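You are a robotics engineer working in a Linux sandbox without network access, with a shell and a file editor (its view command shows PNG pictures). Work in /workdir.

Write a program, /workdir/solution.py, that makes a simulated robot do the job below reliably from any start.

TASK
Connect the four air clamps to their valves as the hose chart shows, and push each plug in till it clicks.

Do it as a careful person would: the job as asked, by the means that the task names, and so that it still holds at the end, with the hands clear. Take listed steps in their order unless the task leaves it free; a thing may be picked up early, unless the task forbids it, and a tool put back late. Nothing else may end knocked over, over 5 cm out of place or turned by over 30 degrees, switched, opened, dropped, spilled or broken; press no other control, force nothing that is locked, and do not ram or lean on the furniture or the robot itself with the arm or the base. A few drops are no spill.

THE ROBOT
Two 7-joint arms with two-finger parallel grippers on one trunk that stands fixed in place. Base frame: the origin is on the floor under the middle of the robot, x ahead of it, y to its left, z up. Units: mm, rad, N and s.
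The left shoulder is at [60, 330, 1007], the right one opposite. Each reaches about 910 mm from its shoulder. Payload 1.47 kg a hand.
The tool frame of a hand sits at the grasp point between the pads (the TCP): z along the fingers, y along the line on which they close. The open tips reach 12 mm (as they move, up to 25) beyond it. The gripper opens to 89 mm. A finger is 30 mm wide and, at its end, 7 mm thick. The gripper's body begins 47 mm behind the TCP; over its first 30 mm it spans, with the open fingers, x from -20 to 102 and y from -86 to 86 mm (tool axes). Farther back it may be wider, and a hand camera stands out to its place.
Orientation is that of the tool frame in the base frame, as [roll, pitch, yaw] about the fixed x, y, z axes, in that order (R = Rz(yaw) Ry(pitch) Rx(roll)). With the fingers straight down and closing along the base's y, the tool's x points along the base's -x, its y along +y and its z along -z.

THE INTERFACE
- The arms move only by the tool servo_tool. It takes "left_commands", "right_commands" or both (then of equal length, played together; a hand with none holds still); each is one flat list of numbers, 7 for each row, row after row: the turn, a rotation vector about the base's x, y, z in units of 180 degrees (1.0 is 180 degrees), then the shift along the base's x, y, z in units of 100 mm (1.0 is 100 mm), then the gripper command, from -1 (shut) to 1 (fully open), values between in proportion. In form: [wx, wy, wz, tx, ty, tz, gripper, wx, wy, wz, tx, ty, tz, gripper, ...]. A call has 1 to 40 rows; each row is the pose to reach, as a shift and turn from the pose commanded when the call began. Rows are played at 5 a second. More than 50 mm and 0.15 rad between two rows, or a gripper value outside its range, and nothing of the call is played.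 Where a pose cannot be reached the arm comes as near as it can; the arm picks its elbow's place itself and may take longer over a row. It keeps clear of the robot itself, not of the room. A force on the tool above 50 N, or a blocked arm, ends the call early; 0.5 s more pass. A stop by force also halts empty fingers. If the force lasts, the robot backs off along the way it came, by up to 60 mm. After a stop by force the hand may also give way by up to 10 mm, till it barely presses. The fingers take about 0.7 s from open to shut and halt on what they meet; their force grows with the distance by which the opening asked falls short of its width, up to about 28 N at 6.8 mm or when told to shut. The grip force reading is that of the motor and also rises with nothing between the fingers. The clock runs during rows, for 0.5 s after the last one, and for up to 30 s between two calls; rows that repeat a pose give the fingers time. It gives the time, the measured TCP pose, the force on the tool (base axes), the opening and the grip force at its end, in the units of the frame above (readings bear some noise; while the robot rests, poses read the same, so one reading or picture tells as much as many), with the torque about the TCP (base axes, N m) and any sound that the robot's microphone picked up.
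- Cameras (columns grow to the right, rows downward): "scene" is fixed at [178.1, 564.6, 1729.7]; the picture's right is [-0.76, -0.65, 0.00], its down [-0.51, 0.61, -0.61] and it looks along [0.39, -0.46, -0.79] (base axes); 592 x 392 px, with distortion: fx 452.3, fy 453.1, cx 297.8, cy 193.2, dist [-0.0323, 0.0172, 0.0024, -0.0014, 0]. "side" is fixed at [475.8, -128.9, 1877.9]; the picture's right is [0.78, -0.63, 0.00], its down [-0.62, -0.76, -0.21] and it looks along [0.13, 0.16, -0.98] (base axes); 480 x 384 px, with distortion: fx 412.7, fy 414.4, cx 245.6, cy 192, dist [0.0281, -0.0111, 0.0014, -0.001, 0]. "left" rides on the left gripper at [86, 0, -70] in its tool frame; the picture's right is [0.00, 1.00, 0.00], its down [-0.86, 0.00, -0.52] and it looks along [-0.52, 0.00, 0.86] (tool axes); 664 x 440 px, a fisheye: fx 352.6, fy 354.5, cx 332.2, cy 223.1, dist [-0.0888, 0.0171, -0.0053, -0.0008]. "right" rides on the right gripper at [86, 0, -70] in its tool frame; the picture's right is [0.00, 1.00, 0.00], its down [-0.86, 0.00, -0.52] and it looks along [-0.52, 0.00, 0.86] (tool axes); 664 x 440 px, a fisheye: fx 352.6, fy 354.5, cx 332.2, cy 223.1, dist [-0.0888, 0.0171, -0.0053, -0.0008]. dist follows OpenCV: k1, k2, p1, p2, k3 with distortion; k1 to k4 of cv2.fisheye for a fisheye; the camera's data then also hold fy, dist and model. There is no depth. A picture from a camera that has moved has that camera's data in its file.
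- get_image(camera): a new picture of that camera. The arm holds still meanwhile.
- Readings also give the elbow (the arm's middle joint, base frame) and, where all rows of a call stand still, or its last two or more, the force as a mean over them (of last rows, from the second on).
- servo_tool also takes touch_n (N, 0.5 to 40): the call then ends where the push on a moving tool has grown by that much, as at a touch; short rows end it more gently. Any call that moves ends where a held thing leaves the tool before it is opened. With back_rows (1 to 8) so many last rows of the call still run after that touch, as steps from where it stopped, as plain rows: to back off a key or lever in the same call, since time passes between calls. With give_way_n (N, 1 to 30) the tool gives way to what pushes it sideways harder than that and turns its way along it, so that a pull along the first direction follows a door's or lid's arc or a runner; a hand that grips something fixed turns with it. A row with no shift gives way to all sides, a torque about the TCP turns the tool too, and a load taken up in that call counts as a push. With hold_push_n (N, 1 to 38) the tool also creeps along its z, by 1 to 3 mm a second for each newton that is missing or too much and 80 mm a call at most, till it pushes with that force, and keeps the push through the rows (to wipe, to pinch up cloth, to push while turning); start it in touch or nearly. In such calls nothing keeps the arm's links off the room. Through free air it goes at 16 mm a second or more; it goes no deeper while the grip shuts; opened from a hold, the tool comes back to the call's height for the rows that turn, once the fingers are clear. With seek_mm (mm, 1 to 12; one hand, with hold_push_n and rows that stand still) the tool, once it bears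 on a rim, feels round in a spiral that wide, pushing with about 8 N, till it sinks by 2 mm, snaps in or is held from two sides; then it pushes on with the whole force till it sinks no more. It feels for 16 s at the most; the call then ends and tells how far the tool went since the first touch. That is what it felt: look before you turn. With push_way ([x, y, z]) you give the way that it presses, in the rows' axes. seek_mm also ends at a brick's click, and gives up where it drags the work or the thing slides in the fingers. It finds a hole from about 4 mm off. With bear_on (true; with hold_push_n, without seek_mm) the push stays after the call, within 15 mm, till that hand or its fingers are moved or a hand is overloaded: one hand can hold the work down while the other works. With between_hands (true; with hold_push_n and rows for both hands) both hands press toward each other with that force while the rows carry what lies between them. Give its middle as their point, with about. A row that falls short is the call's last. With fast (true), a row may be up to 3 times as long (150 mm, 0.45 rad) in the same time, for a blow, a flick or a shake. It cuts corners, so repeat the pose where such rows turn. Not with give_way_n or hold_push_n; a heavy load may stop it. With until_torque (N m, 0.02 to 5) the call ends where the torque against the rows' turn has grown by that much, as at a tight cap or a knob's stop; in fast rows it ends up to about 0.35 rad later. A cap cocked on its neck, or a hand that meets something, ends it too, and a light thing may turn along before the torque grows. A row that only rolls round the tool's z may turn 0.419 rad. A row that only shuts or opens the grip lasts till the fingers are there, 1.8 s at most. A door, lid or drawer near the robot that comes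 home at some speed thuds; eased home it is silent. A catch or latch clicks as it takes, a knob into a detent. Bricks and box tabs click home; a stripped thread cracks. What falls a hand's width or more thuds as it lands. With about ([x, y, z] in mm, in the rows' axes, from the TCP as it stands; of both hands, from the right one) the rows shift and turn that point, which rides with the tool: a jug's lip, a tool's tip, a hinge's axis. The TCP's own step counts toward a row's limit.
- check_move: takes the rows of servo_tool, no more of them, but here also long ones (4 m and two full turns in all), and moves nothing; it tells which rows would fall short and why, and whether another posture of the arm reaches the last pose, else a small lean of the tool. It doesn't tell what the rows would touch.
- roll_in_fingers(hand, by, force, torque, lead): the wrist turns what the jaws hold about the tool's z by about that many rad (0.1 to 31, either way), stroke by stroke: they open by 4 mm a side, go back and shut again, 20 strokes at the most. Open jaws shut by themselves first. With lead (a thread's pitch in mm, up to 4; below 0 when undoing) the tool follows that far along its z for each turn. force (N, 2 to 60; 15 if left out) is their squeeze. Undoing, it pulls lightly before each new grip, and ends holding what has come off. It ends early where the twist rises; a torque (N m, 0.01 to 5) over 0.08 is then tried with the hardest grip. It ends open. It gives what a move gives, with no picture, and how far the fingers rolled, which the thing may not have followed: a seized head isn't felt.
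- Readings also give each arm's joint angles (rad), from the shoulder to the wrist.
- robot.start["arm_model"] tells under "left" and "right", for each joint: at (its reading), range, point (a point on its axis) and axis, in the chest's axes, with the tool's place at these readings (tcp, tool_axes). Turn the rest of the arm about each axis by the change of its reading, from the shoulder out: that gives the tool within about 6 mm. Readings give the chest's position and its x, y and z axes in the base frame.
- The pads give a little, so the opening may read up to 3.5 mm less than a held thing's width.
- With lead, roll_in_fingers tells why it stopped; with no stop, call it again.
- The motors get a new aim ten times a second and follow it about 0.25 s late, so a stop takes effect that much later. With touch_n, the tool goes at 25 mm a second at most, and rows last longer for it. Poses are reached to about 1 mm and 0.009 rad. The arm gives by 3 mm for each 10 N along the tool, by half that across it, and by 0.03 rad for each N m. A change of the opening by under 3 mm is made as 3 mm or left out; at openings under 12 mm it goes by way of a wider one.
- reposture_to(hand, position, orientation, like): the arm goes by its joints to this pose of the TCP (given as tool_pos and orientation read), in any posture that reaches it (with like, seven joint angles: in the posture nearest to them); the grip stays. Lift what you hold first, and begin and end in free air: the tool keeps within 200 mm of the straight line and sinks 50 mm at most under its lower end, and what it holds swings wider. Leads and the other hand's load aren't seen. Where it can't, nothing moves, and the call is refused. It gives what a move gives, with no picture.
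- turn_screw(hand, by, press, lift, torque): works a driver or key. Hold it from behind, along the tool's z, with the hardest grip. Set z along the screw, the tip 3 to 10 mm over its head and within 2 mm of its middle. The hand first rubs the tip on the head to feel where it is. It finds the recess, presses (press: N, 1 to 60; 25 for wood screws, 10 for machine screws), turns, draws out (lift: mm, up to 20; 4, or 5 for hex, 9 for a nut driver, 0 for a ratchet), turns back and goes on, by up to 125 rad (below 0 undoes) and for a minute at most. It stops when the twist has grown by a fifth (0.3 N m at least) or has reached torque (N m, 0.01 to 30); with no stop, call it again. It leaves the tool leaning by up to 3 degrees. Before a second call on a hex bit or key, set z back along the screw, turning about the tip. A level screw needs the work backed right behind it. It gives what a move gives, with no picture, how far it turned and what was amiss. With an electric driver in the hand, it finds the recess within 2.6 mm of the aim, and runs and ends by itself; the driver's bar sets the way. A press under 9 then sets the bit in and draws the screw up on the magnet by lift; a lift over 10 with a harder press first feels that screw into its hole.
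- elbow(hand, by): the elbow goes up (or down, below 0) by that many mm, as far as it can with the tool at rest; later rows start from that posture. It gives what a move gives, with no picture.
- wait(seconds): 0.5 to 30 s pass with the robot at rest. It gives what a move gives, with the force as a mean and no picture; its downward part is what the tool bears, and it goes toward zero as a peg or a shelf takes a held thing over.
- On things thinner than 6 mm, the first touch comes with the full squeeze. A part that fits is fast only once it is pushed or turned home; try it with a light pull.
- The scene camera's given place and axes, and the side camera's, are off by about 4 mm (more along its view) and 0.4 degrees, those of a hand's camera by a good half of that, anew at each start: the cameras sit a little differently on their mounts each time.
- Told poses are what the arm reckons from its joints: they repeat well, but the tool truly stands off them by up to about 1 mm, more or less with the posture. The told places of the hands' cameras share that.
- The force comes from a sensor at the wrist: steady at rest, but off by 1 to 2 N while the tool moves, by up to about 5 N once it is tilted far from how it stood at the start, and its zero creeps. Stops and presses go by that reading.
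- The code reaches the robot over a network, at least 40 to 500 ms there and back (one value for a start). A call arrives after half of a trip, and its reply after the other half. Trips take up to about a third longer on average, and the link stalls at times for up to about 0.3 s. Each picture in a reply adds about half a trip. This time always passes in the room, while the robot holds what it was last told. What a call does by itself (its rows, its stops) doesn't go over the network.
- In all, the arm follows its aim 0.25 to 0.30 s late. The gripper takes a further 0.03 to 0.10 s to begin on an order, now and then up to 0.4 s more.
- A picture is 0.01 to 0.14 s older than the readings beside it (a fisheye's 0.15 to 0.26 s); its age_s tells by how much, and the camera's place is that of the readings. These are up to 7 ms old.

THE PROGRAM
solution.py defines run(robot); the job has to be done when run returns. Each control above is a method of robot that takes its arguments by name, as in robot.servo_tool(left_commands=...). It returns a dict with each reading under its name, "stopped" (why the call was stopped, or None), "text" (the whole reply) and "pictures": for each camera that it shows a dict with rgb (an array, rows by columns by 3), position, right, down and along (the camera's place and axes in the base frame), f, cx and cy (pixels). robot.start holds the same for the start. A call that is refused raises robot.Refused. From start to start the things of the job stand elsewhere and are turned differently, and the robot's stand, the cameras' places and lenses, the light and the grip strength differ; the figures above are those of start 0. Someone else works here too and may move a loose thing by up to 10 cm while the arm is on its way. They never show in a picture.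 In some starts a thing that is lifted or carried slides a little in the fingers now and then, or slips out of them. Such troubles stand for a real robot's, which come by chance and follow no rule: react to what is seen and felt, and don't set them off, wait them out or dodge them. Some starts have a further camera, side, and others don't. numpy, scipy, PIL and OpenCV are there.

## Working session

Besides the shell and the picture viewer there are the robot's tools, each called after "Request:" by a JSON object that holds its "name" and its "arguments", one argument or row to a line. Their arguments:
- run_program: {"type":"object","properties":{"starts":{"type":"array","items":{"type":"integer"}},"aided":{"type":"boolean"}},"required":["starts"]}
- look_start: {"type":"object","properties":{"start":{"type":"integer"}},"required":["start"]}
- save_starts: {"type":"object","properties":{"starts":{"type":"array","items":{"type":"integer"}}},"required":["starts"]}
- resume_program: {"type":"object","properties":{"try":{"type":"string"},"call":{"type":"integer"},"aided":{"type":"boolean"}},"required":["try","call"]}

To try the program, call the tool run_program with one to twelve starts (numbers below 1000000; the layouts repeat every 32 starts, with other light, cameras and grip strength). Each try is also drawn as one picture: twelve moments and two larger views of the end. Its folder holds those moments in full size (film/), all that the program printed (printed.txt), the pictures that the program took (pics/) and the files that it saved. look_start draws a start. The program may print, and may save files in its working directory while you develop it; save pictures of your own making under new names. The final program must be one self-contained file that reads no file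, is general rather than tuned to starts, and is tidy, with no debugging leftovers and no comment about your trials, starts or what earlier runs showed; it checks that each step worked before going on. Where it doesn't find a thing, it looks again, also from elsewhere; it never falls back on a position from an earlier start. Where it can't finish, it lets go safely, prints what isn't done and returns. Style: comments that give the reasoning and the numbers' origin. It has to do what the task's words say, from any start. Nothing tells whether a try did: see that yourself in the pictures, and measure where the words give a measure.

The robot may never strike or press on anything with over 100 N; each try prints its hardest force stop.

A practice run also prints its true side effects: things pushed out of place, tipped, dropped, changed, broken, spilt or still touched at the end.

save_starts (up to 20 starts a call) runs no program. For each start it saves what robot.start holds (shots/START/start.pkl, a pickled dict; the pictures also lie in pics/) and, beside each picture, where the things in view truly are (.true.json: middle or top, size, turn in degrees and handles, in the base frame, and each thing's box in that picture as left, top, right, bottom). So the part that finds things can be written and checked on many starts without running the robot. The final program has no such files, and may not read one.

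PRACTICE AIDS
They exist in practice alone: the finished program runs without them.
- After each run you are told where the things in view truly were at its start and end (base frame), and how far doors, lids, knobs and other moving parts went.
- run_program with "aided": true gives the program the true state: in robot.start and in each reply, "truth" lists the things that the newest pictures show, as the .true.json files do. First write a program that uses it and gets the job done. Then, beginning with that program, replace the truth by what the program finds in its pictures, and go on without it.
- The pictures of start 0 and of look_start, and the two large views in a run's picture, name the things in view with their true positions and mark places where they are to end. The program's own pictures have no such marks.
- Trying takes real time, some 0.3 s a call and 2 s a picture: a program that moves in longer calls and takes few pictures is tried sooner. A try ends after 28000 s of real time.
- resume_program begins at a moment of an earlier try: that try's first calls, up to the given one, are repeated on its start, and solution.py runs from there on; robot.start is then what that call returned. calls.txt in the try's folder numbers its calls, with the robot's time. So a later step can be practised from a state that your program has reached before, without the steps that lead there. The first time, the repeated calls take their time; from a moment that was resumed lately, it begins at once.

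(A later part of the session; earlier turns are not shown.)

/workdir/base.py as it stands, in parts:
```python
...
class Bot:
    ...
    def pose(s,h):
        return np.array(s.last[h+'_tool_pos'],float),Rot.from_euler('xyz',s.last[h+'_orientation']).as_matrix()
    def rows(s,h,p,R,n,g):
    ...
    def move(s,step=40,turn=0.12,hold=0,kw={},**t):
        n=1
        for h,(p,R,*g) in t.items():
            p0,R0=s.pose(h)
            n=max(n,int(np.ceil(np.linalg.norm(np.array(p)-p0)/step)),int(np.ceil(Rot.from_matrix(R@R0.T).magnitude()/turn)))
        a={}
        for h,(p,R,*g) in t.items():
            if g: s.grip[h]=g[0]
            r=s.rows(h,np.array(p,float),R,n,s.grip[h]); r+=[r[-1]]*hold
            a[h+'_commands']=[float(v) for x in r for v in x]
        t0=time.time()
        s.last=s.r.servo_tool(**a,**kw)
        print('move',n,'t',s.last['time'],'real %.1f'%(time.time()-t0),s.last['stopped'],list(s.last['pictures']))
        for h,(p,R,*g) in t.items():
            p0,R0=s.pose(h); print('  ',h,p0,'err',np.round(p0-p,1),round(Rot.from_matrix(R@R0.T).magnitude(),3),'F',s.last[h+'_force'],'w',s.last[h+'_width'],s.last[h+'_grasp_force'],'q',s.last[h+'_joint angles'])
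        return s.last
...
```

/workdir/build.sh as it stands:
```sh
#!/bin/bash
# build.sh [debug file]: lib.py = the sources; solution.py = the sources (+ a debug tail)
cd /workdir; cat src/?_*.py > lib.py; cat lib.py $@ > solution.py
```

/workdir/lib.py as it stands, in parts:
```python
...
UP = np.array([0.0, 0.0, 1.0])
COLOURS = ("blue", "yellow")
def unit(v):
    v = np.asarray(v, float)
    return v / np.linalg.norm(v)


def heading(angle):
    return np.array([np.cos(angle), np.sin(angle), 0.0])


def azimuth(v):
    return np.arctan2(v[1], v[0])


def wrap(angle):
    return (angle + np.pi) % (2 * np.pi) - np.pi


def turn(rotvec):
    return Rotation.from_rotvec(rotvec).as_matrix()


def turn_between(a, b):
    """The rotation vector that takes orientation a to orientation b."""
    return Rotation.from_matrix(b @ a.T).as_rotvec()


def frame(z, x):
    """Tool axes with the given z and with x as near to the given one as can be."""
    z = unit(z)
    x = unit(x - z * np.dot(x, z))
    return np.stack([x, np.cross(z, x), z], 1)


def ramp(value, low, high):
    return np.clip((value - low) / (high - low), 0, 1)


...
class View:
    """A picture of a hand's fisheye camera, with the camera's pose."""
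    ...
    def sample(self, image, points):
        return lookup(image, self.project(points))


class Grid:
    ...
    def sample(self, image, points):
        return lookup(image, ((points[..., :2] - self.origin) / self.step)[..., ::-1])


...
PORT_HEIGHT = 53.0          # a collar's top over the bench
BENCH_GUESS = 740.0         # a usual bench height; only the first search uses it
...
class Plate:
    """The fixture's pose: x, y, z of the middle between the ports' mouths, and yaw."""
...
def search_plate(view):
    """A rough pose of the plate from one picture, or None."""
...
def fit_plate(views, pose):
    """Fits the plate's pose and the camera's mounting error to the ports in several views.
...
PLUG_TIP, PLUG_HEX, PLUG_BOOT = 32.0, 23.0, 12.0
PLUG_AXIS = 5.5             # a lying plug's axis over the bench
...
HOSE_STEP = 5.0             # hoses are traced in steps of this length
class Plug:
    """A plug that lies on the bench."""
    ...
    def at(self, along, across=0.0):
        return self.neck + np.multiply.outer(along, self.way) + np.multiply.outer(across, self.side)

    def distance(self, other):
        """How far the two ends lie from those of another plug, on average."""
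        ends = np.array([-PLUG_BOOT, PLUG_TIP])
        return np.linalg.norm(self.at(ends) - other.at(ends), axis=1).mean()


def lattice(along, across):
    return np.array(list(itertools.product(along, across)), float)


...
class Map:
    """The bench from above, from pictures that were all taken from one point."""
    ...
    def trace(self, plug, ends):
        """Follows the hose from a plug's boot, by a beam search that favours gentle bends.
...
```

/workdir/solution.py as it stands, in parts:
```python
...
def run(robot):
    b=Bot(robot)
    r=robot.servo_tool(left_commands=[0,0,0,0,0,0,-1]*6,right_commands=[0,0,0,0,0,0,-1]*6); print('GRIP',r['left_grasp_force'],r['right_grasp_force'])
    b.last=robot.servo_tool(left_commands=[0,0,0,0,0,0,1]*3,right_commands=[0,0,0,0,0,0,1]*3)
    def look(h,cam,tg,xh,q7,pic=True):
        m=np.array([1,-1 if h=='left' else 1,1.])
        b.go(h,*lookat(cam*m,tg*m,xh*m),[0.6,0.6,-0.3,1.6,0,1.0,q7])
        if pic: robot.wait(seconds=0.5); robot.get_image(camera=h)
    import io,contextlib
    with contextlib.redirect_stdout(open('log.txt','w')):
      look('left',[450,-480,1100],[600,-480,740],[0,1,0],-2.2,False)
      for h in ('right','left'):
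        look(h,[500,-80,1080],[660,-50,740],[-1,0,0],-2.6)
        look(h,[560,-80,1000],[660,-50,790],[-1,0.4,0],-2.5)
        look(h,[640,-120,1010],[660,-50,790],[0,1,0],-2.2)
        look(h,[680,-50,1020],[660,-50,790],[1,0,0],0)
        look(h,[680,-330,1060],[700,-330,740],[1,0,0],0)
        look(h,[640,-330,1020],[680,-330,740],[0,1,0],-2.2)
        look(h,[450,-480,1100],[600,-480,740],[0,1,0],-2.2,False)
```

```bash
cd /workdir && cat > src/e_arm.py <<'E'


# ------------------------------------------------------------------ the arms

FULL_OPENING = 89.0
FINGER_TIP = 24.7           # the nearly shut fingers' ends lie this far beyond the TCP
FINGER_HALF = 15.0          # half a finger's width
CAMERA_AT = np.array([86.0, 0.0, -70.0])
CAMERA_TILT = 0.543         # the camera looks this far (rad) from the tool's z toward its -x
ELBOW_UP = np.array([0.6, 0.6, -0.3, 1.6, 0.0, 1.0, 0.0])   # the posture that all others are sought near
# Balls (x, y, z, radius in tool axes) that cover the hand behind its fingers, and the camera.
HAND_BALLS = np.array([(0, -28, -30, 18), (0, 28, -30, 18), (0, -50, -60, 22), (0, 50, -60, 22),
                       (0, 0, -70, 30), (0, -28, -100, 36), (0, 28, -100, 36), (0, 0, -150, 42),
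                       (0, 0, -200, 46), (0, 0, -250, 50), (94, 0, -83, 22), (62, 0, -115, 14)], float)


class Setback(Exception):
    """A step did not work out; the job goes on from a fresh look."""


def aimed(eye, target, top):
    """The tool pose that puts the camera at eye, with the picture's top toward top."""
    axes = frame(target - eye, top) @ turn([0, CAMERA_TILT, 0])
    return eye - axes @ CAMERA_AT, axes


class Arm:
    """One arm: its kinematics, its last readings and its moves."""

    def __init__(self, robot, name):
        self.robot, self.name, self.side = robot, name, 1 if name == "left" else -1
        start = robot.start
        model, chest = start["arm_model"][name], np.array(start["chest axes"], float).T
        self.rest, self.limits = np.array(model["at"]), np.array(model["range"])
        self.pivots = np.array(model["point"]) @ chest.T + start["chest position"]
        self.spindles = np.array([unit(chest @ a) for a in model["axis"]])
        self.crosses = np.array([np.cross(np.eye(3), a) for a in self.spindles])
        self.rest_pos = chest @ model["tcp"] + start["chest position"]
        self.rest_axes = Rotation.from_matrix(chest @ np.array(model["tool_axes"]).T).as_matrix()
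        self.opening = FULL_OPENING
        self.mount = np.zeros(6)
        self.plate = None
        self.sounds = []
        self.note(start)

    def note(self, reply):
        self.pos = np.array(reply[self.name + "_tool_pos"], float)
        self.axes = Rotation.from_euler("xyz", reply[self.name + "_orientation"]).as_matrix()
        self.force = np.array(reply[self.name + "_force"], float)
        self.joints = np.array(reply[self.name + "_joint angles"], float)
        self.width, self.stopped = reply[self.name + "_width"], reply["stopped"]
        if reply.get("heard"):
            self.sounds.append(str(reply["heard"]))

    def forward(self, joints):
        """The tool's position and axes, and each joint's point and axis."""
        change = (joints - self.rest)[:, None, None]
        turns = np.eye(3) + np.sin(change) * self.crosses + (1 - np.cos(change)) * self.crosses @ self.crosses
        axes, shift, pivots, spindles = np.eye(3), np.zeros(3), np.zeros((7, 3)), np.zeros((7, 3))
        for i in range(7):
            pivots[i], spindles[i] = axes @ self.pivots[i] + shift, axes @ self.spindles[i]
            axes = axes @ turns[i]
            shift = pivots[i] - axes @ self.pivots[i]
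        return axes @ self.rest_pos + shift, axes @ self.rest_axes, pivots, spindles

    def solve(self, pos, axes, near=None):
        """Joint angles for a pose, or None: the elbow-up ones, or those next to near."""
        # The wrist, 247 mm behind the TCP, gets no farther than 725 mm from the shoulder.
        if np.linalg.norm(pos - 247 * axes[:, 2] - self.pivots[0]) > 720:
            return None
        low, high = self.limits[:, 0] + 0.08, self.limits[:, 1] - 0.08
        low[3] = 0.55       # the elbow stays bent: stretched out, the arm cannot steer its tool
        joints = (ELBOW_UP if near is None else near).copy()
        for count in range(50):
            here, here_axes, pivots, spindles = self.forward(joints)
            error = np.r_[(pos - here) / 300, turn_between(here_axes, axes)]
            if np.abs(error).max() < 2e-3 and (near is not None or count > 10):
                joints[6] = wrap(joints[6]) if near is None else joints[6]
                return joints if low[6] < joints[6] < high[6] else None
            jacobian = np.vstack([np.cross(spindles, here - pivots).T / 300, spindles.T])
            for _ in range(2):
                inverse = jacobian.T @ np.linalg.inv(jacobian @ jacobian.T + 1e-3 * np.eye(6))
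                step = inverse @ error
                if near is None and count < 30:
                    step += 0.3 * (np.eye(7) - inverse @ jacobian)[:, :6] @ (ELBOW_UP - joints)[:6]
                stuck = np.r_[(((joints <= low) & (step < 0)) | ((joints >= high) & (step > 0)))[:6], False]
                if not stuck.any():
                    break
                jacobian[:, stuck] = 0
            joints += step / max(1, np.abs(step).max() / 0.4)
            joints[:6] = np.clip(joints, low, high)[:6]
        return None

    def balls(self, joints):
        """Centres and radii of balls that cover the hand, the wrist and the forearm."""
        pos, axes, pivots, _ = self.forward(joints)
        forearm = np.linspace(pivots[3], pivots[5], 5)
        return np.r_[pos + HAND_BALLS[:, :3] @ axes.T, forearm], np.r_[HAND_BALLS[:, 3], [60] * 5]

    def send(self, rows, **options):
        """Plays rows of (turn, shift) from the pose last commanded."""
        grip = float(np.clip(2 * self.opening / FULL_OPENING - 1, -1, 1))
        numbers = [float(v) for spin, shift in rows for v in (*spin / np.pi, *shift / 100, grip)]
        self.note(self.robot.servo_tool(**{self.name + "_commands": numbers}, **options))

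    def follow(self, poses, step=40.0, **options):
        """Goes through poses in straight lines, in rows of at most step mm and 0.13 rad."""
        waypoints, (pos, axes) = [], (self.pos, self.axes)
        for next_pos, next_axes in poses:
            spin = turn_between(axes, next_axes)
            count = int(max(np.linalg.norm(next_pos - pos) / step, np.linalg.norm(spin) / 0.13)) + 1
            waypoints += [(pos + (next_pos - pos) * k / count, turn(spin * k / count) @ axes)
                          for k in range(1, count + 1)]
            pos, axes = next_pos, next_axes
        for first in range(0, len(waypoints), 40):
            self.send([(turn_between(self.axes, a), p - self.pos) for p, a in waypoints[first:first + 40]], **options)
            if self.stopped:
                break

    def travel(self, *poses, step=40.0):
        """Follows poses through free air and makes sure of having arrived."""
        self.follow(poses, step)
        pos, axes = poses[-1]
        if self.stopped or np.linalg.norm(pos - self.pos) > 8 or np.linalg.norm(turn_between(self.axes, axes)) > 0.1:
            raise Setback(f"the {self.name} arm fell short of a pose ({self.stopped})")

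    def swing(self, joints):
        """Goes to a posture by the joints."""
        pos, axes, _, _ = self.forward(joints)
        try:
            self.note(self.robot.reposture_to(
                hand=self.name, position=pos.tolist(), like=joints.tolist(),
                orientation=Rotation.from_matrix(axes).as_euler("xyz").tolist()))
        except self.robot.Refused as refusal:
            raise Setback(f"the {self.name} arm was refused a posture ({refusal})")
        if self.stopped:
            raise Setback(f"the {self.name} arm was stopped ({self.stopped})")

    def set_opening(self, opening):
        self.opening = opening
        self.send([(np.zeros(3), np.zeros(3))] * 2)

    def look(self):
        # A picture is up to 0.26 s old, so the hand has to stand still before it.
        self.note(self.robot.wait(seconds=0.5))
        return View(self.robot.get_image(camera=self.name)["pictures"][self.name], self.mount)
E
cat > src/f_room.py <<'E'


# ------------------------------------------------------------ keeping clear

def box_distance(points, low, high):
    return np.linalg.norm(np.maximum(np.maximum(low - points, points - high), 0), axis=1)


class Room:
    """What the arms have to keep clear of: bench, plate, standing plugs and chart."""

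    def __init__(self):
        self.plate = None
        self.chart = None
        self.filled = []

    def clearance(self, arm, joints):
        """The gap (mm) between an arm and the nearest of these things."""
        centres, radii = arm.balls(joints)
        if self.plate is None:
            # Before anything is known, allow for things 120 mm tall on the bench.
            return (centres[:, 2] - BENCH_GUESS - 120 - radii).min()
        local = self.plate.local(centres)
        gaps = [centres[:, 2] - self.plate.bench,
                box_distance(local, [-140, -170, -60], [75, 170, 15 - PORT_HEIGHT]),
                box_distance(local, [-125, -156, -60], [72, 156, 0])]
        for port in self.filled:
            mouth = self.plate.mouth(port)
            gaps.append(box_distance(centres, mouth - [7, 7, 0], mouth + [7, 7, 40]))
        if self.chart is not None:
            gaps.append(self.chart.distance(centres))
        return (np.min(gaps, 0) - radii).min()

    def posture(self, arm, pose, gap=8, near=None):
        """Joint angles for a pose at which the arm is clear by gap, or None."""
        joints = arm.solve(*pose, near)
        return joints if joints is not None and self.clearance(arm, joints) >= gap else None

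    def track(self, arm, joints, poses, gap=8):
        """The posture after going through poses without a change of branch, or None."""
        for pose in poses:
            joints = None if joints is None else self.posture(arm, pose, gap, joints)
        return joints

    def swing_is_clear(self, arm, start, end):
        """Whether a move by the joints keeps well over the bench and the hoses' arches."""
        floor = (BENCH_GUESS if self.plate is None else self.plate.bench) + 130
        for joints in np.linspace(start, end, 14)[1:-1]:
            pos, axes, _, _ = arm.forward(joints)
            tip = pos + FINGER_TIP * axes[:, 2]
            if tip[2] < floor or self.clearance(arm, joints) < 35:
                return False
            if self.chart is not None and self.chart.distance(tip[None])[0] < 50:
                return False
        return True
E
cat > src/g_job.py <<'E'


# ------------------------------------------------------------------- the job

GRASP_AT = 12.0             # the fingers' corner goes to the middle of the hexagon
GRASP_OPENING = 26.0        # 6 mm to spare on either side of the hexagon
CORNER_GAP = 1.0            # the fingers' corner over the bench when they shut
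SLANTS = np.radians([30, 25, 35, 40])       # angles between a held plug and the fingers
SAFE_HEIGHT = 190.0         # finger tips over the bench between steps
CARRY_HEIGHT = 70.0         # a carried plug's tip over the mouths: standing plugs reach 35 mm
INNER_GAP = 22.0            # and just before it goes down


def holding(way, front, slant):
    """Tool axes that hold a plug pointing along way, the camera on its front side."""
    return frame(np.cos(slant) * way - np.sin(slant) * front, np.sin(slant) * way + np.cos(slant) * front)


def corner_pose(point, axes):
    """The tool pose that puts the fingers' lowest corner at a point."""
    x = FINGER_HALF * np.clip(-50 * axes[2, 0], -1, 1)
    return point - axes @ [x, 0, FINGER_TIP], axes


def shifted(pose, shift):
    return pose[0] + shift, pose[1]


class Grasp:
    """How a lying plug is taken: low from behind, by the fingers' corner.

    The fingers then stand only slant off the plug's axis, so that the hand can
    go down between the other plugs once the plug is upright.
    """

    def __init__(self, plug, slant):
        self.plug, self.slant = plug, slant
        corner = plug.at(GRASP_AT) + (CORNER_GAP - PLUG_AXIS) * UP
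        self.pose = corner_pose(corner, holding(plug.way, UP, slant))
        self.hover = shifted(self.pose, 55 * UP - 30 * plug.way)
        self.tip = (plug.at(PLUG_TIP) - self.pose[0]) @ self.pose[1]     # in tool axes

    def tip_pose(self, point, axes):
        return point - axes @ self.tip, axes

    def upright(self, point, front):
        return self.tip_pose(point, holding(-UP, heading(front), self.slant))

    def carry(self, mouth, yaw):
        """Poses that lift the plug, tip it down and turn it by yaw on the way to a mouth."""
        start = self.plug.at(PLUG_TIP)
        end = mouth + CARRY_HEIGHT * UP
        top = np.r_[start[:2], end[2]]
        poses = [self.tip_pose(start + 25 * UP, self.pose[1])]
        for share in np.linspace(0, 1, 9):
            pitch = np.pi / 2 * min(1, 0.15 + 1.2 * share)
            axes = turn(UP * yaw * share) @ turn(self.plug.side * pitch) @ self.pose[1]
            poses.append(self.tip_pose(top + (end - top) * ramp(share, 0.15, 1), axes))
        return poses + [self.upright(mouth + INNER_GAP * UP, self.plug.angle + yaw)]


class Job:
    def __init__(self, robot):
        self.robot = robot
        self.arms = {name: Arm(robot, name) for name in ("left", "right")}
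        self.room = Room()

    # Getting about

    def rise(self, arm):
        """Lifts the hand to the safe height, drawing it in where the reach needs it."""
        bench = BENCH_GUESS if self.room.plate is None else self.room.plate.bench
        lack = bench + SAFE_HEIGHT - (arm.pos + FINGER_TIP * arm.axes[:, 2])[2]
        if lack > 10:
            inward = heading(azimuth(arm.pivots[0] - arm.pos))
            poses = [(arm.pos + lack * UP + back * inward, arm.axes) for back in (0, 30, 60, 100)]
            arm.travel(next((p for p in poses if self.room.track(arm, arm.joints, [p], 0) is not None), poses[-1]))

    def go(self, arm, pose):
        """Brings the empty hand to a pose from above."""
        self.rise(arm)
        bench = BENCH_GUESS if self.room.plate is None else self.room.plate.bench
        lack = max(0, bench + SAFE_HEIGHT - (pose[0] + FINGER_TIP * pose[1][:, 2])[2])
        inward = heading(azimuth(arm.pivots[0] - pose[0]))
        for back in (0, 30, 60, 100):
            above = self.room.posture(arm, shifted(pose, lack * UP + back * inward))
            if above is not None:
                break
        else:
            raise Setback(f"the {arm.name} arm cannot reach a pose")
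        if not self.room.swing_is_clear(arm, arm.joints, above):
            # Drawn in and up, the hand can turn as it likes.
            for joints in (arm.joints, above):
                arm.swing(np.r_[joints[0], 0.0, -0.3, 1.5, 0.0, 1.3, joints[6]])
        arm.swing(above)
        if lack + back > 0:
            arm.travel(pose)

    def look(self, arm, eye, target, top):
        self.go(arm, aimed(np.array(eye, float), np.array(target, float), np.array(top, float)))
        return arm.look()

    def park(self, arm):
        self.go(arm, (np.array([380.0, 520.0 * arm.side, 1080.0]), frame(-UP, [0, -arm.side, 0])))

    # Finding things

    def find_plate(self, arm):
        """Finds the ports, and this hand's camera error, from four different views."""
        s = arm.side
        for y in (50, -150, 250):
            view = self.look(arm, [500, s * max(y + 30, 0), BENCH_GUESS + 340], [660, s * y, BENCH_GUESS], [-1, 0, 0])
            pose = search_plate(view)
            if pose is not None:
                break
        else:
            raise Setback("the plate was not found")
        middle = pose[:3]
        near = np.array([middle[0], s * max(s * middle[1], 40), middle[2]])
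        views = [view] + [self.look(arm, near + eye, middle, top) for eye, top in (
            ([-110, 30 * s, 210], [-1, -0.4 * s, 0]), ([-30, 70 * s, 220], [0, -s, 0]), ([10, 0, 230], [1, 0, 0]))]
        arm.plate, arm.mount, agreeing = fit_plate(views, pose)
        if agreeing < 32:
            raise Setback("the ports do not fit the plate")
        self.room.plate = self.room.plate or arm.plate
        return views

    def survey(self, arm, shift=(0, 0, 0)):
        """Maps the arm's side of the bench from two pictures taken from one point."""
        plate, s = arm.plate, arm.side
        below = np.array([plate.centre[0] + 20, plate.centre[1] + 280 * s, plate.bench])
        eye, top = below + 340 * UP + shift, np.array([0, -s, 0])
        poses = [aimed(eye, below + [0, s * y, 0], top) for y in (170, -50)]
        self.go(arm, poses[0])
        if arm.opening < FULL_OPENING:
            arm.set_opening(FULL_OPENING)
        views = [arm.look()]
        arm.travel(poses[1])
        views.append(arm.look())
        y = sorted([plate.centre[1], plate.centre[1] + 620 * s])
        return Map(views, plate, (plate.centre[0] - 220, plate.centre[0] + 300), y)

    # Planning

    def plan_grasp(self, arm, plug, port):
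        """A grasp and a turn that bring a plug to a port, or None."""
        mouth = arm.plate.mouth(port)
        # By choice the camera faces the robot, a little off the wrist's dead angle:
        # the fingers then shut along the row, and the arm reaches farthest.
        fronts = -arm.side * np.radians([175, 160, 145, 130, 110, 90, 215, 230, 250, 270])
        for slant in SLANTS:
            grasp = Grasp(plug, slant)
            joints = self.room.track(arm, self.room.posture(arm, grasp.hover), [grasp.pose], 6)
            if joints is None:
                continue
            for front in fronts:
                if self.room.posture(arm, grasp.upright(mouth - 16 * UP, front), 4) is None:
                    continue
                short = wrap(front - plug.angle)
                for yaw in (short, short - 2 * np.pi * np.sign(short)):
                    if abs(yaw) < 4.2 and self.room.track(arm, joints, grasp.carry(mouth, yaw), 4) is not None:
                        return grasp, yaw
        return None

    @staticmethod
    def clutter(bench, plug):
        """How much of other hoses and plugs lies where the fingers take a plug, 0 to 1."""
        pose = np.r_[plug.neck[:2], plug.angle]
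        paint = np.maximum(*bench.colour.values())
        across = [bench.spots(image, pose, lattice(np.arange(1, 20), (side,)))
                  for image, sides in ((paint, range(-20, 21, 2)), (bench.steel, (-20, -17, -14, 14, 17, 20)))
                  for side in sides]
        return max(across)

    def plan_tow(self, arm, bench, plug, port, anchor):
        """Where to take a plug's hose and where to lay the plug so that it can be grasped."""
        _, course = bench.trace(plug, [])
        course = np.c_[course, np.full(len(course), arm.plate.bench + 0.5)]
        things = np.maximum(np.maximum(*bench.colour.values()), bench.steel)
        options = []
        for index in range(4, 14):
            way = unit(course[index - 1] - course[index + 1])
            busy = max(bench.spots(things, np.r_[course[index, :2], azimuth(way)], lattice(range(-14, 15, 2), (side,)))
                       for side in (-17, -14, -11, -8, 8, 11, 14, 17))
            for skew, slant, flip in itertools.product((0, -25, 25, -50, 50), (90, 70, 110, 55, 42), (0, 1)):
                cost = 20 * busy + 0.3 * index + abs(skew) / 30 + abs(slant - 80) / 40
                options.append((cost, index, azimuth(way) + np.radians(skew), np.radians(slant), flip))
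        spots = self.staging_spots(arm, bench, plug, port, anchor)
        tried = set()
        for _, index, angle, slant, flip in sorted(options):
            key = (index // 4, round(angle / 0.3), slant, flip)
            if key in tried:
                continue
            tried.add(key)
            take = corner_pose(course[index], holding(heading(angle + flip * np.pi), UP, slant))
            joints = self.room.track(arm, self.room.posture(arm, shifted(take, 60 * UP)), [take], 6)
            if joints is None:
                continue
            for spot in spots:
                lead = PLUG_BOOT + HOSE_STEP * index
                end = spot.at(-lead) + (3 - PLUG_AXIS) * UP
                start, height = course[index], (lead + 45) * UP
                yaw = wrap(spot.angle - angle)
                over = end + (lead + 25) * spot.way
                poses = [corner_pose(start + height + (over - start) * share, turn(UP * yaw * share) @ take[1])
                         for share in np.linspace(0, 1, 7)]
                poses += [corner_pose(p, poses[-1][1]) for p in (end + 15 * spot.way + 6 * UP, end)]
                if self.room.track(arm, joints, poses, 6) is not None:
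                    return take, poses
        return None

    def staging_spots(self, arm, bench, plug, port, anchor):
        """A few bare places beside the plate from which a plug can be brought to a port."""
        plate, options = arm.plate, []
        goal = plate.mouth(anchor or port)
        for x, y, angle in itertools.product(range(-120, 140, 20), range(200, 440, 20), (90, 60, 30, 0)):
            neck = np.array([plate.centre[0] + x, plate.centre[1] + arm.side * y, plate.bench + PLUG_AXIS])
            spot = Plug(plug.colour, neck, -arm.side * np.radians(angle), 0)
            room = bench.grid.sample(bench.room, spot.at(np.array([-40, -20, 0, 20, 45]))).min()
            stretch = np.linalg.norm((spot.at(-40) - goal)[:2])
            if room > 12 and stretch < 240:
                options.append((max(0, 40 - room) / 5 + stretch / 100 + abs(angle - 60) / 60
                                + abs(wrap(spot.angle - plug.angle)) / 2, len(options), spot))
        spots = []
        for _, _, spot in sorted(options)[:150]:
            # A margin of 25 mm and 15 degrees, since a towed plug does not land exactly.
            beyond = Plug(spot.colour, spot.neck + [25, 0, 0], spot.angle - arm.side * 0.25, 0)
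            if (all(spot.distance(other) > 35 for other in spots)
                    and self.room.posture(arm, Grasp(beyond, SLANTS[0]).pose) is not None
                    and self.plan_grasp(arm, spot, port)):
                spots.append(spot)
                if len(spots) == 4:
                    break
        return spots

    # Handling

    def touch_down(self, arm, pose):
        """Lowers the fingers' corner to the bench, and lifts it off again by a hair."""
        arm.travel(shifted(pose, 25 * UP), shifted(pose, 7 * UP))
        arm.follow([shifted(pose, -5 * UP)], 1.5, touch_n=3)
        arm.follow([(np.r_[pose[0][:2], arm.pos[2] + CORNER_GAP], pose[1])])

    def tow(self, arm, take, poses):
        arm.opening = 20
        self.go(arm, shifted(take, 60 * UP))
        self.touch_down(arm, take)
        arm.set_opening(0)
        if arm.width < 1:
            raise Setback("the hose was missed")
        arm.travel(*poses, step=20)
        arm.set_opening(22)

    def pick(self, arm, grasp, yaw):
        """Takes a plug after a close look at it; returns the grasp as it was made."""
        self.go(arm, grasp.hover)
        neck = grasp.plug.neck
        close = Map([arm.look()], arm.plate, (neck[0] - 70, neck[0] + 70), (neck[1] - 70, neck[1] + 70), 0.5)
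        seen = [p for p in close.plugs() if p.colour == grasp.plug.colour and p.distance(grasp.plug) < 12]
        if not seen:
            raise Setback("the plug is no longer there")
        made = Grasp(seen[0], grasp.slant)
        arm.opening = GRASP_OPENING
        self.touch_down(arm, made.pose)
        arm.set_opening(0)
        # The hexagon is 11 mm over its flats and 12.7 mm over its corners.
        if not 10.2 < arm.width < 13.6:
            raise Setback(f"the fingers shut to {arm.width} mm, which is not the plug alone")
        return made, yaw + wrap(grasp.plug.angle - made.plug.angle)

    def seat(self, arm, grasp, mouth, front):
        """Sets the nipple into the port, far enough for the plug to stand by itself."""
        arm.travel(grasp.upright(mouth + 4 * UP, front))
        arm.travel(grasp.upright(mouth + 3 * UP, front))
        rest = arm.force
        arm.follow([grasp.upright(mouth - 14 * UP, front)], 1.5, touch_n=7)
        depth = mouth[2] - (arm.pos + arm.axes @ grasp.tip)[2]
        if depth < 2.5:
            raise Setback(f"the nipple went in by {depth:.1f} mm only")
        return rest

    def ease(self, arm, rest):
        """Takes the load off the hand, so that it doesn't jump when it opens."""
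        for _ in range(5):
            load = arm.force - rest
            if np.linalg.norm(load) < 2.5:
                break
            self.lean(arm, -0.8 * load[2], load)

    @staticmethod
    def lean(arm, by, load):
        """Presses down by that many mm more (about 1 N each) and yields to the side load.

        The arm gives mostly in its shoulder. Turning the aim about the shoulder
        makes up for just that, where aiming straight down would bend the plug.
        """
        lever = arm.pos - arm.pivots[0]
        spin = unit(np.cross(UP, lever)) * by / np.hypot(*lever[:2])
        shift = np.cross(spin, lever) + 0.1 * load * [1, 1, 0]
        count = int(abs(by) / 2.5) + 1
        arm.send([(spin * k / count, shift * k / count) for k in range(1, count + 1)])

    def push_home(self, arm, grasp, rest):
        """Takes the standing plug anew, deep between the pads, and pushes it till it clicks."""
        axes, tip = arm.axes, arm.pos + arm.axes @ grasp.tip
        arm.set_opening(19)
        arm.travel((tip + 17 * UP - axes @ [-3, 0, FINGER_TIP], axes), step=8)
        rest = arm.force
        arm.set_opening(0)
        if arm.width < 9:
            raise Setback("the plug did not stay in the port")
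        arm.sounds.clear()
        for _ in range(14):
            load = arm.force - rest
            if "snap" in "".join(arm.sounds) or load[2] > 34:
                break
            self.lean(arm, np.clip(0.5 * (27 - load[2]), 2, 7), load)
        clicked = "snap" in "".join(arm.sounds)
        self.ease(arm, rest)
        if not clicked:
            raise Setback("the plug did not click")

    def insert(self, arm, grasp, yaw, port):
        mouth, front = arm.plate.mouth(port), grasp.plug.angle + yaw
        arm.look()
        arm.travel(*grasp.carry(mouth, yaw))
        arm.look()
        if arm.width < 9:
            raise Setback("the plug slipped out of the fingers")
        rest = self.seat(arm, grasp, mouth, front)
        self.ease(arm, rest)
        self.push_home(arm, grasp, rest)
        self.room.filled.append(port)
        arm.set_opening(22)
        arm.travel((arm.pos + 25 * heading(front) + 25 * UP, arm.axes), (arm.pos + 50 * heading(front) + 90 * UP, arm.axes), step=20)

    # Which plugs belong together

    @staticmethod
    def pair_cost(bench, a, b):
        """How badly two plugs do as the two ends of one hose; a clear trace costs about 5."""
        traces = [bench.trace(one, [other])[0][0] for one, other in ((a, b), (b, a))]
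        cost = min([25] + [t[0] for t in traces if t])
        # A hose that nobody has touched lies folded, its plugs side by side.
        offset = b.neck - a.neck
        folded = abs(offset @ a.way) < 14 and 28 < abs(offset @ a.side) < 48 and a.way @ b.way > 0.9
        return cost + (0 if folded else 6)

    def hoses(self, bench, plugs):
        """Pairs of plugs of one colour, as the hoses most likely join them."""
        costs = {(i, j): self.pair_cost(bench, plugs[i], plugs[j])
                 for i, j in itertools.combinations(range(len(plugs)), 2)}
        choices = [pairs for count in range(3) for pairs in itertools.combinations(costs, count)
                   if len({i for pair in pairs for i in pair}) == 2 * count]
        best = min(choices, key=lambda pairs: sum(costs[pair] - 24 for pair in pairs))
        return [(plugs[i], plugs[j]) for i, j in best]

    def free_end(self, bench, plugs, partner, others):
        """Of the plugs of one colour, the one whose hose is plugged in at its other end."""
        def moved(plug, before):
            return min([8] + [plug.distance(old) / 5 for old in before])

        if not others:
            return min(plugs, key=lambda p: moved(p, [partner]) - 10 * p.score, default=None)
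        options = []
        for plug in plugs + [None]:
            for pair in itertools.combinations([p for p in plugs if p is not plug] + [None], 2):
                cost = sum(10 if p is None else moved(p, old) for p, old in zip((plug, *pair), ([partner], others, others)))
                options.append((cost + (20 if pair[1] is None else self.pair_cost(bench, *pair)), len(options), plug))
        return min(options)[2] if options else None

    # The order of work

    def choose(self, arm, bench, links):
        """The link to make next, with the plug to begin with, its partner and the others."""
        plugs, options = bench.plugs(), []
        for link in links:
            mine = [p for p in plugs if p.colour == link[0][2]][:4]
            for pair in self.hoses(bench, mine):
                for first, second in (pair, pair[::-1]):
                    stretch = np.linalg.norm((second.neck - arm.plate.mouth(link[0]))[:2])
                    cost = (12 * self.clutter(bench, first) + 6 * self.clutter(bench, second) + stretch / 80
                            + (0 if self.plan_grasp(arm, first, link[0]) else 3))
                    options.append((cost, len(options), link, first, second, [p for p in mine if p not in pair]))
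        if not options:
            raise Setback("no hose was found")
        return min(options)[2:]

    def bring(self, arm, bench, plug, port, anchor):
        """Plugs a plug in, or else lays it where it can be taken; tells whether it is in."""
        plan = self.plan_grasp(arm, plug, port)
        if plan and self.clutter(bench, plug) < 0.15:
            self.insert(arm, *self.pick(arm, *plan), port)
            return True
        tow = self.plan_tow(arm, bench, plug, port, anchor)
        if tow is None:
            raise Setback("the plug is out of reach")
        self.tow(arm, *tow)
        return False

    def recover(self, arm, setback):
        print("trying again:", setback)
        arm.set_opening(GRASP_OPENING)
        self.rise(arm)

    def connect(self, arm, links):
        """Makes one of the links, outer port first; returns it."""
        for _ in range(6):
            try:
                bench = self.survey(arm)
                link, first, partner, others = self.choose(arm, bench, links)
                if self.bring(arm, bench, first, link[0], None):
                    break
            except Setback as setback:
                self.recover(arm, setback)
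        else:
            raise Setback("no plug could be put in")
        for _ in range(6):
            try:
                bench = self.survey(arm)
                plugs = [p for p in bench.plugs() if p.colour == partner.colour]
                second = self.free_end(bench, plugs, partner, others)
                if second is None:
                    raise Setback("the hose's other plug was not found")
                if self.bring(arm, bench, second, link[1], link[0]):
                    return link
            except Setback as setback:
                self.recover(arm, setback)
        raise Setback("a hose's second plug could not be put in")

    def work(self):
        left, right = self.arms["left"], self.arms["right"]
        self.park(right)
        self.find_plate(left)
        self.park(left)
        self.find_plate(right)
        busy = right
        for arm, outer, inner in ((right, ("clamp", 3), ("valve", 1)), (left, ("clamp", 0), ("valve", 2)),
                                  (left, ("valve", 0), ("clamp", 1)), (right, ("valve", 3), ("clamp", 2))):
            if busy is not arm:
                self.park(busy)
            busy = arm
            links = [((*outer, colour), (*inner, colour)) for colour in COLOURS]
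            while links:
                links.remove(self.connect(arm, links))
        self.park(busy)


def run(robot):
    job = Job(robot)
    try:
        job.work()
    except Setback as setback:
        print("not done:", setback)
E
cat > debug_tail.py <<'E'


# ======== DEBUG TAIL ========
import time as _t, pickle as _pk, traceback as _tb
np.set_printoptions(precision=1, suppress=True, linewidth=200)
_log = open('log.txt', 'w', buffering=1); _S = {'t': 0, 'n': 0, 'call': 0}
def _L(*a): print('%6.1f #%d' % (_S['t'], _S['call']), *a, file=_log)
def _f(v):
    if isinstance(v, Plug): return '%s(%.0f,%.0f,%.0f|%.2f)' % (v.colour[0], v.neck[0], v.neck[1], np.degrees(v.angle), v.score)
    if isinstance(v, Grasp): return 'G[%s %.0f]' % (_f(v.plug), np.degrees(v.slant))
    if isinstance(v, Arm): return v.name[0]
    if isinstance(v, (Map, View)): return '.'
    if isinstance(v, tuple) and len(v) == 3 and v[0] in ('clamp', 'valve') if isinstance(v, tuple) and v and isinstance(v[0], str) else False: return '%s%d%s' % (v[0][0].upper(), v[1] + 1, v[2][0])
    if isinstance(v, np.ndarray): return 'R' if v.shape == (3, 3) else str(v) if v.size < 8 else 'arr'
    if isinstance(v, (list, tuple)): return '(' + ' '.join(_f(x) for x in v[:9]) + ')'
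    if isinstance(v, (float, np.floating)): return '%.2f' % v
    return str(v)[:150]
def _wrap(cls, name, quiet=False):
    raw = cls.__dict__.get(name)
    if raw is None: return
    static = isinstance(raw, staticmethod); f = getattr(cls, name)
    def g(*a, **k):
        t = _t.process_time(); args = ' '.join(_f(x) for x in a[0 if static else 1:])
        if not quiet: _L('>', name, args)
        try: r = f(*a, **k)
        except Setback as e: _L('!', name, e); raise
        if quiet or r is not None: _L('<', name, args if quiet else '', '=', _f(r), 'cpu %.1f' % (_t.process_time() - t))
        return r
    setattr(cls, name, staticmethod(g) if static else g)
for _n in 'find_plate survey tow pick seat push_home insert connect recover park bring unplug rescue verify sweep'.split(): _wrap(Job, _n)
for _n in 'choose free_end plan_tow staging_spots hoses'.split(): _wrap(Job, _n, True)
def _draw(m, plugs, k=1.3):
    im = np.uint8(np.clip(m.rgb * 1.2, 0, 255))[..., ::-1].copy(); k = k * (1 if m.grid.step < 1 else m.grid.step); im = cv2.resize(im, None, fx=k, fy=k)[::-1, ::-1].copy(); H, W = im.shape[:2]
    def px(p): g = ((np.asarray(p)[:2] - m.grid.origin) / m.grid.step + .5) * k; return (int(round(W - g[1] - .5)), int(round(H - g[0] - .5)))
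    for p in plugs:
        cv2.polylines(im, [np.array([px(p.at(a, l)) for a, l in ((0, -6.3), (23, -6.3), (32, 0), (23, 6.3), (0, 6.3))])], True, (0, 0, 255), 1)
        cv2.putText(im, '%.2f' % p.score, px(p.at(36)), 0, .4, (0, 90, 0), 1)
    cv2.putText(im, '#%d %.0fs' % (_S['call'], _S['t']), (5, 18), 0, .6, (0, 0, 255), 2)
    return im
_plugs = Map.plugs
def _pl(m, *a, **k):
    r = _plugs(m, *a, **k); _L('plugs', _f(r))
    cv2.imwrite('%s_%04d.jpg' % ('m' if m.grid.step >= 1 else 'c', _S['call']), _draw(m, r)); return r
Map.plugs = _pl
class _Spy:
    def __init__(s, r): s.r = r; s.start = r.start; s.Refused = r.Refused
    def __getattr__(s, n):
        def g(**k):
            _S['call'] += 1; r = getattr(s.r, n)(**k); _S['t'] = r.get('time', _S['t'])
            h = k.get('hand') or ('left' if 'left_commands' in k else 'right' if 'right_commands' in k else None)
            if h: _L('   ', n[:5], len(k.get(h + '_commands', [])) // 7, np.array(r[h + '_tool_pos']), 'F', np.array(r[h + '_force']), 'w', r[h + '_width'], 'q', np.array(r[h + '_joint angles']), r['stopped'] or '', r.get('heard') or '', 'SHORT' if 'short' in r['text'] or 'reach' in r['text'] else '')
            elif r.get('heard'): _L('   ', n, r['heard'])
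            return r
        return g
_run = run
def run(robot):
    t = _t.time()
    try: _run(_Spy(robot))
    except Exception: _tb.print_exc(file=_log); print(_tb.format_exc()[-400:])
    print('end t=%.0f real=%.0f calls=%d' % (_S['t'], _t.time() - t, _S['call']))
E
./build.sh debug_tail.py && python3 -c "import lib" && cat > t9.py <<'E'
from lib import *; import pickle,time
np.set_printoptions(precision=2,suppress=True,linewidth=170)
class Rb: start=pickle.load(open('shots/0/start.pkl','rb'))
j=Job(Rb); arm=j.arms['right']
for cy in (-120,-20,80):
    pl=Plate([668.5,cy,794,0]); arm.plate=j.room.plate=pl
    for x,y,a in ((560,-230,90),(660,-230,90),(740,-230,90),(760,-280,60),(800,-280,0)):
        p=Plug('blue',np.array([x,cy+y,746.5]),np.radians(a),1); out=[]
        t=time.time()
        for port in (('clamp',3,'yellow'),('valve',1,'blue'),('valve',3,'blue'),('clamp',2,'blue')):
            j.room.filled=[] if port[1] in(3,) and port[0]=='clamp' else [('clamp',3,'yellow'),('clamp',3,'blue')]
            r=j.plan_grasp(arm,p,port); out.append(r and (round(np.degrees(r[0].slant)),round(np.degrees(r[1])+a)))
        print(cy,x,y,a,out,'%.1f'%(time.time()-t))
E
python3 t9.py
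```

```text
-120 560 -230 90 [(30, 175), (30, 175), (30, 175), (30, 175)] 0.0
-120 660 -230 90 [(30, 175), (30, 175), (30, 175), (30, 175)] 0.0
-120 740 -230 90 [None, None, None, None] 0.0
-120 760 -280 60 [(30, 175), (30, 160), (30, 145), (30, 175)] 0.1
-120 800 -280 0 [(30, 160), None, None, (30, 160)] 0.3
-20 560 -230 90 [(30, 175), (30, 175), (30, 175), (30, 175)] 0.0
-20 660 -230 90 [(30, 175), (30, 175), (30, 175), (30, 175)] 0.0
-20 740 -230 90 [(30, 175), (30, 160), (30, 160), (30, 175)] 0.1
-20 760 -280 60 [(30, 175), None, (30, 145), (30, 175)] 0.2
-20 800 -280 0 [(30, 160), None, None, None] 0.4
80 560 -230 90 [(30, 175), (30, 175), (30, 175), (30, 175)] 0.0
80 660 -230 90 [(30, 175), (30, 175), (30, 175), (30, 175)] 0.0
80 740 -230 90 [(30, 160), None, None, (30, 145)] 0.3
80 760 -280 60 [(30, 175), None, None, (25, 160)] 0.4
80 800 -280 0 [None, None, None, None] 0.5
```

Request:
{"name": "run_program", "arguments": {
  "starts": [4,1,0]
}}

```text
start 4: the program ran to its end; ended at 312 s after 165 calls; force stops 0; side effects: yellow hose is still touched; picture: runs/011_start4/film.png
truly, at the start (base frame, mm): blue hose middle [637.0, 323.0, 744.0]; blue hose plug middle [627.0, 216.0, 746.0], turned -116.0 degrees; blue hose plug middle [590.0, 225.0, 746.0], turned 157.0 degrees; yellow hose middle [628.0, -360.0, 743.0]; yellow hose plug middle [620.0, -254.0, 746.0], turned 104.0 degrees; yellow hose plug middle [583.0, -263.0, 746.0], turned 104.0 degrees; blue hose middle [779.0, -241.0, 746.0]; blue hose plug middle [820.0, -144.0, 746.0], turned 98.0 degrees; blue hose plug middle [783.0, -135.0, 746.0], turned 74.0 degrees; yellow hose middle [663.0, 328.0, 743.0]; yellow hose plug middle [705.0, 227.0, 746.0],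 turned 26.0 degrees; yellow hose plug middle [667.0, 223.0, 746.0], turned 24.0 degrees; blue hose middle [768.0, 326.0, 743.0]; blue hose plug middle [780.0, 220.0, 746.0], turned 86.0 degrees; blue hose plug middle [742.0, 222.0, 746.0], turned 86.0 degrees; yellow hose middle [741.0, -407.0, 743.0]
truly, at the end (base frame, mm): blue hose middle [637.0, 323.0, 744.0]; blue hose plug middle [627.0, 216.0, 746.0], turned -116.0 degrees; blue hose plug middle [590.0, 225.0, 746.0], turned 157.0 degrees; yellow hose middle [700.0, -132.0, 782.0]; yellow hose plug middle [660.0, -224.0, 749.0], turned 76.0 degrees; yellow hose plug middle [655.0, -200.0, 756.0], turned 60.0 degrees; blue hose middle [731.0, -105.0, 802.0]; blue hose plug middle [651.0, -148.0, 781.0], turned 77.0 degrees; blue hose plug middle [765.0, -190.0, 751.0], turned -146.0 degrees; yellow hose middle [663.0, 328.0, 743.0]; yellow hose plug middle [705.0, 227.0, 746.0], turned 26.0 degrees; yellow hose plug middle [667.0, 223.0, 746.0], turned 24.0 degrees; blue hose middle [768.0, 326.0, 743.0]; blue hose plug middle [780.0, 220.0, 746.0], turned 86.0 degrees; blue hose plug middle [742.0, 222.0, 746.0], turned 86.0 degrees; yellow hose middle [617.0, -159.0, 886.0]
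trying again: the nipple went in by 0.9 mm only
trying again: the plug did not stay in the port
trying again: the nipple went in by 1.7 mm only
not done: no plug could be put in
end t=312 real=243 calls=165

start 1: the program ran to its end; ended at 5 s after 4 calls; force stops 0; side effects: none; picture: runs/011_start1/film.png
truly, at the start (base frame, mm): blue hose middle [573.0, 264.0, 743.0]; blue hose plug middle [569.0, 157.0, 746.0], turned 78.0 degrees; blue hose plug middle [532.0, 165.0, 746.0], turned 78.0 degrees; yellow hose middle [608.0, -430.0, 743.0]; yellow hose plug middle [610.0, -323.0, 746.0], turned 99.0 degrees; yellow hose plug middle [572.0, -329.0, 746.0], turned 99.0 degrees; blue hose middle [730.0, -320.0, 746.0]; blue hose plug middle [806.0, -245.0, 746.0], turned 47.0 degrees; blue hose plug middle [768.0, -242.0, 746.0], turned 160.0 degrees; yellow hose middle [696.0, 273.0, 743.0]; yellow hose plug middle [699.0, 166.0, 746.0], turned 81.0 degrees; yellow hose plug middle [661.0, 172.0, 746.0], turned 81.0 degrees; blue hose middle [761.0, 257.0, 743.0]; blue hose plug middle [770.0, 150.0, 746.0], turned 85.0 degrees; blue hose plug middle [732.0, 153.0, 746.0], turned 84.0 degrees; yellow hose middle [745.0, -435.0, 743.0]
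truly, at the end (base frame, mm): blue hose middle [573.0, 264.0, 743.0]; blue hose plug middle [569.0, 157.0, 746.0], turned 78.0 degrees; blue hose plug middle [532.0, 165.0, 746.0], turned 78.0 degrees; yellow hose middle [608.0, -430.0, 743.0]; yellow hose plug middle [610.0, -323.0, 746.0], turned 99.0 degrees; yellow hose plug middle [572.0, -329.0, 746.0], turned 99.0 degrees; blue hose middle [730.0, -320.0, 746.0]; blue hose plug middle [806.0, -245.0, 746.0], turned 47.0 degrees; blue hose plug middle [768.0, -242.0, 746.0], turned 160.0 degrees; yellow hose middle [696.0, 273.0, 743.0]; yellow hose plug middle [699.0, 166.0, 746.0], turned 81.0 degrees; yellow hose plug middle [661.0, 172.0, 746.0], turned 81.0 degrees; blue hose middle [761.0, 257.0, 743.0]; blue hose plug middle [770.0, 150.0, 746.0], turned 85.0 degrees; blue hose plug middle [732.0, 153.0, 746.0], turned 84.0 degrees; yellow hose middle [745.0, -435.0, 743.0]
not done: the left arm cannot reach a pose
end t=5 real=4 calls=4

start 0: the program ran to its end; ended at 37 s after 23 calls; force stops 0; side effects: none; picture: runs/011_start0/film.png
truly, at the start (base frame, mm): blue hose middle [618.0, 442.0, 743.0]; blue hose plug middle [582.0, 342.0, 746.0], turned 105.0 degrees; blue hose plug middle [548.0, 360.0, 746.0], turned 52.0 degrees; yellow hose middle [549.0, -259.0, 743.0]; yellow hose plug middle [571.0, -154.0, 746.0], turned 88.0 degrees; yellow hose plug middle [533.0, -153.0, 746.0], turned 88.0 degrees; blue hose middle [664.0, -245.0, 743.0]; blue hose plug middle [660.0, -138.0, 746.0], turned 102.0 degrees; blue hose plug middle [623.0, -146.0, 746.0], turned 102.0 degrees; yellow hose middle [721.0, 461.0, 744.0]; yellow hose plug middle [724.0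, 357.0, 746.0], turned -84.0 degrees; yellow hose plug middle [683.0, 364.0, 746.0], turned -109.0 degrees; blue hose middle [836.0, 311.0, 743.0]; blue hose plug middle [817.0, 205.0, 746.0], turned 3.0 degrees; blue hose plug middle [781.0, 219.0, 746.0], turned 41.0 degrees; yellow hose middle [833.0, -189.0, 743.0]
truly, at the end (base frame, mm): blue hose middle [618.0, 442.0, 743.0]; blue hose plug middle [582.0, 342.0, 746.0], turned 105.0 degrees; blue hose plug middle [548.0, 360.0, 746.0], turned 52.0 degrees; yellow hose middle [549.0, -259.0, 743.0]; yellow hose plug middle [571.0, -154.0, 746.0], turned 88.0 degrees; yellow hose plug middle [533.0, -153.0, 746.0], turned 88.0 degrees; blue hose middle [664.0, -245.0, 743.0]; blue hose plug middle [660.0, -138.0, 746.0], turned 102.0 degrees; blue hose plug middle [623.0, -146.0, 746.0], turned 102.0 degrees; yellow hose middle [721.0, 461.0, 744.0]; yellow hose plug middle [724.0, 357.0, 746.0], turned -84.0 degrees; yellow hose plug middle [683.0, 364.0, 746.0], turned -109.0 degrees; blue hose middle [836.0, 311.0, 743.0]; blue hose plug middle [817.0, 205.0, 746.0], turned 3.0 degrees; blue hose plug middle [781.0, 219.0, 746.0], turned 41.0 degrees; yellow hose middle [833.0, -189.0, 743.0]
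not done: the right arm cannot reach a pose
end t=37 real=22 calls=23
```

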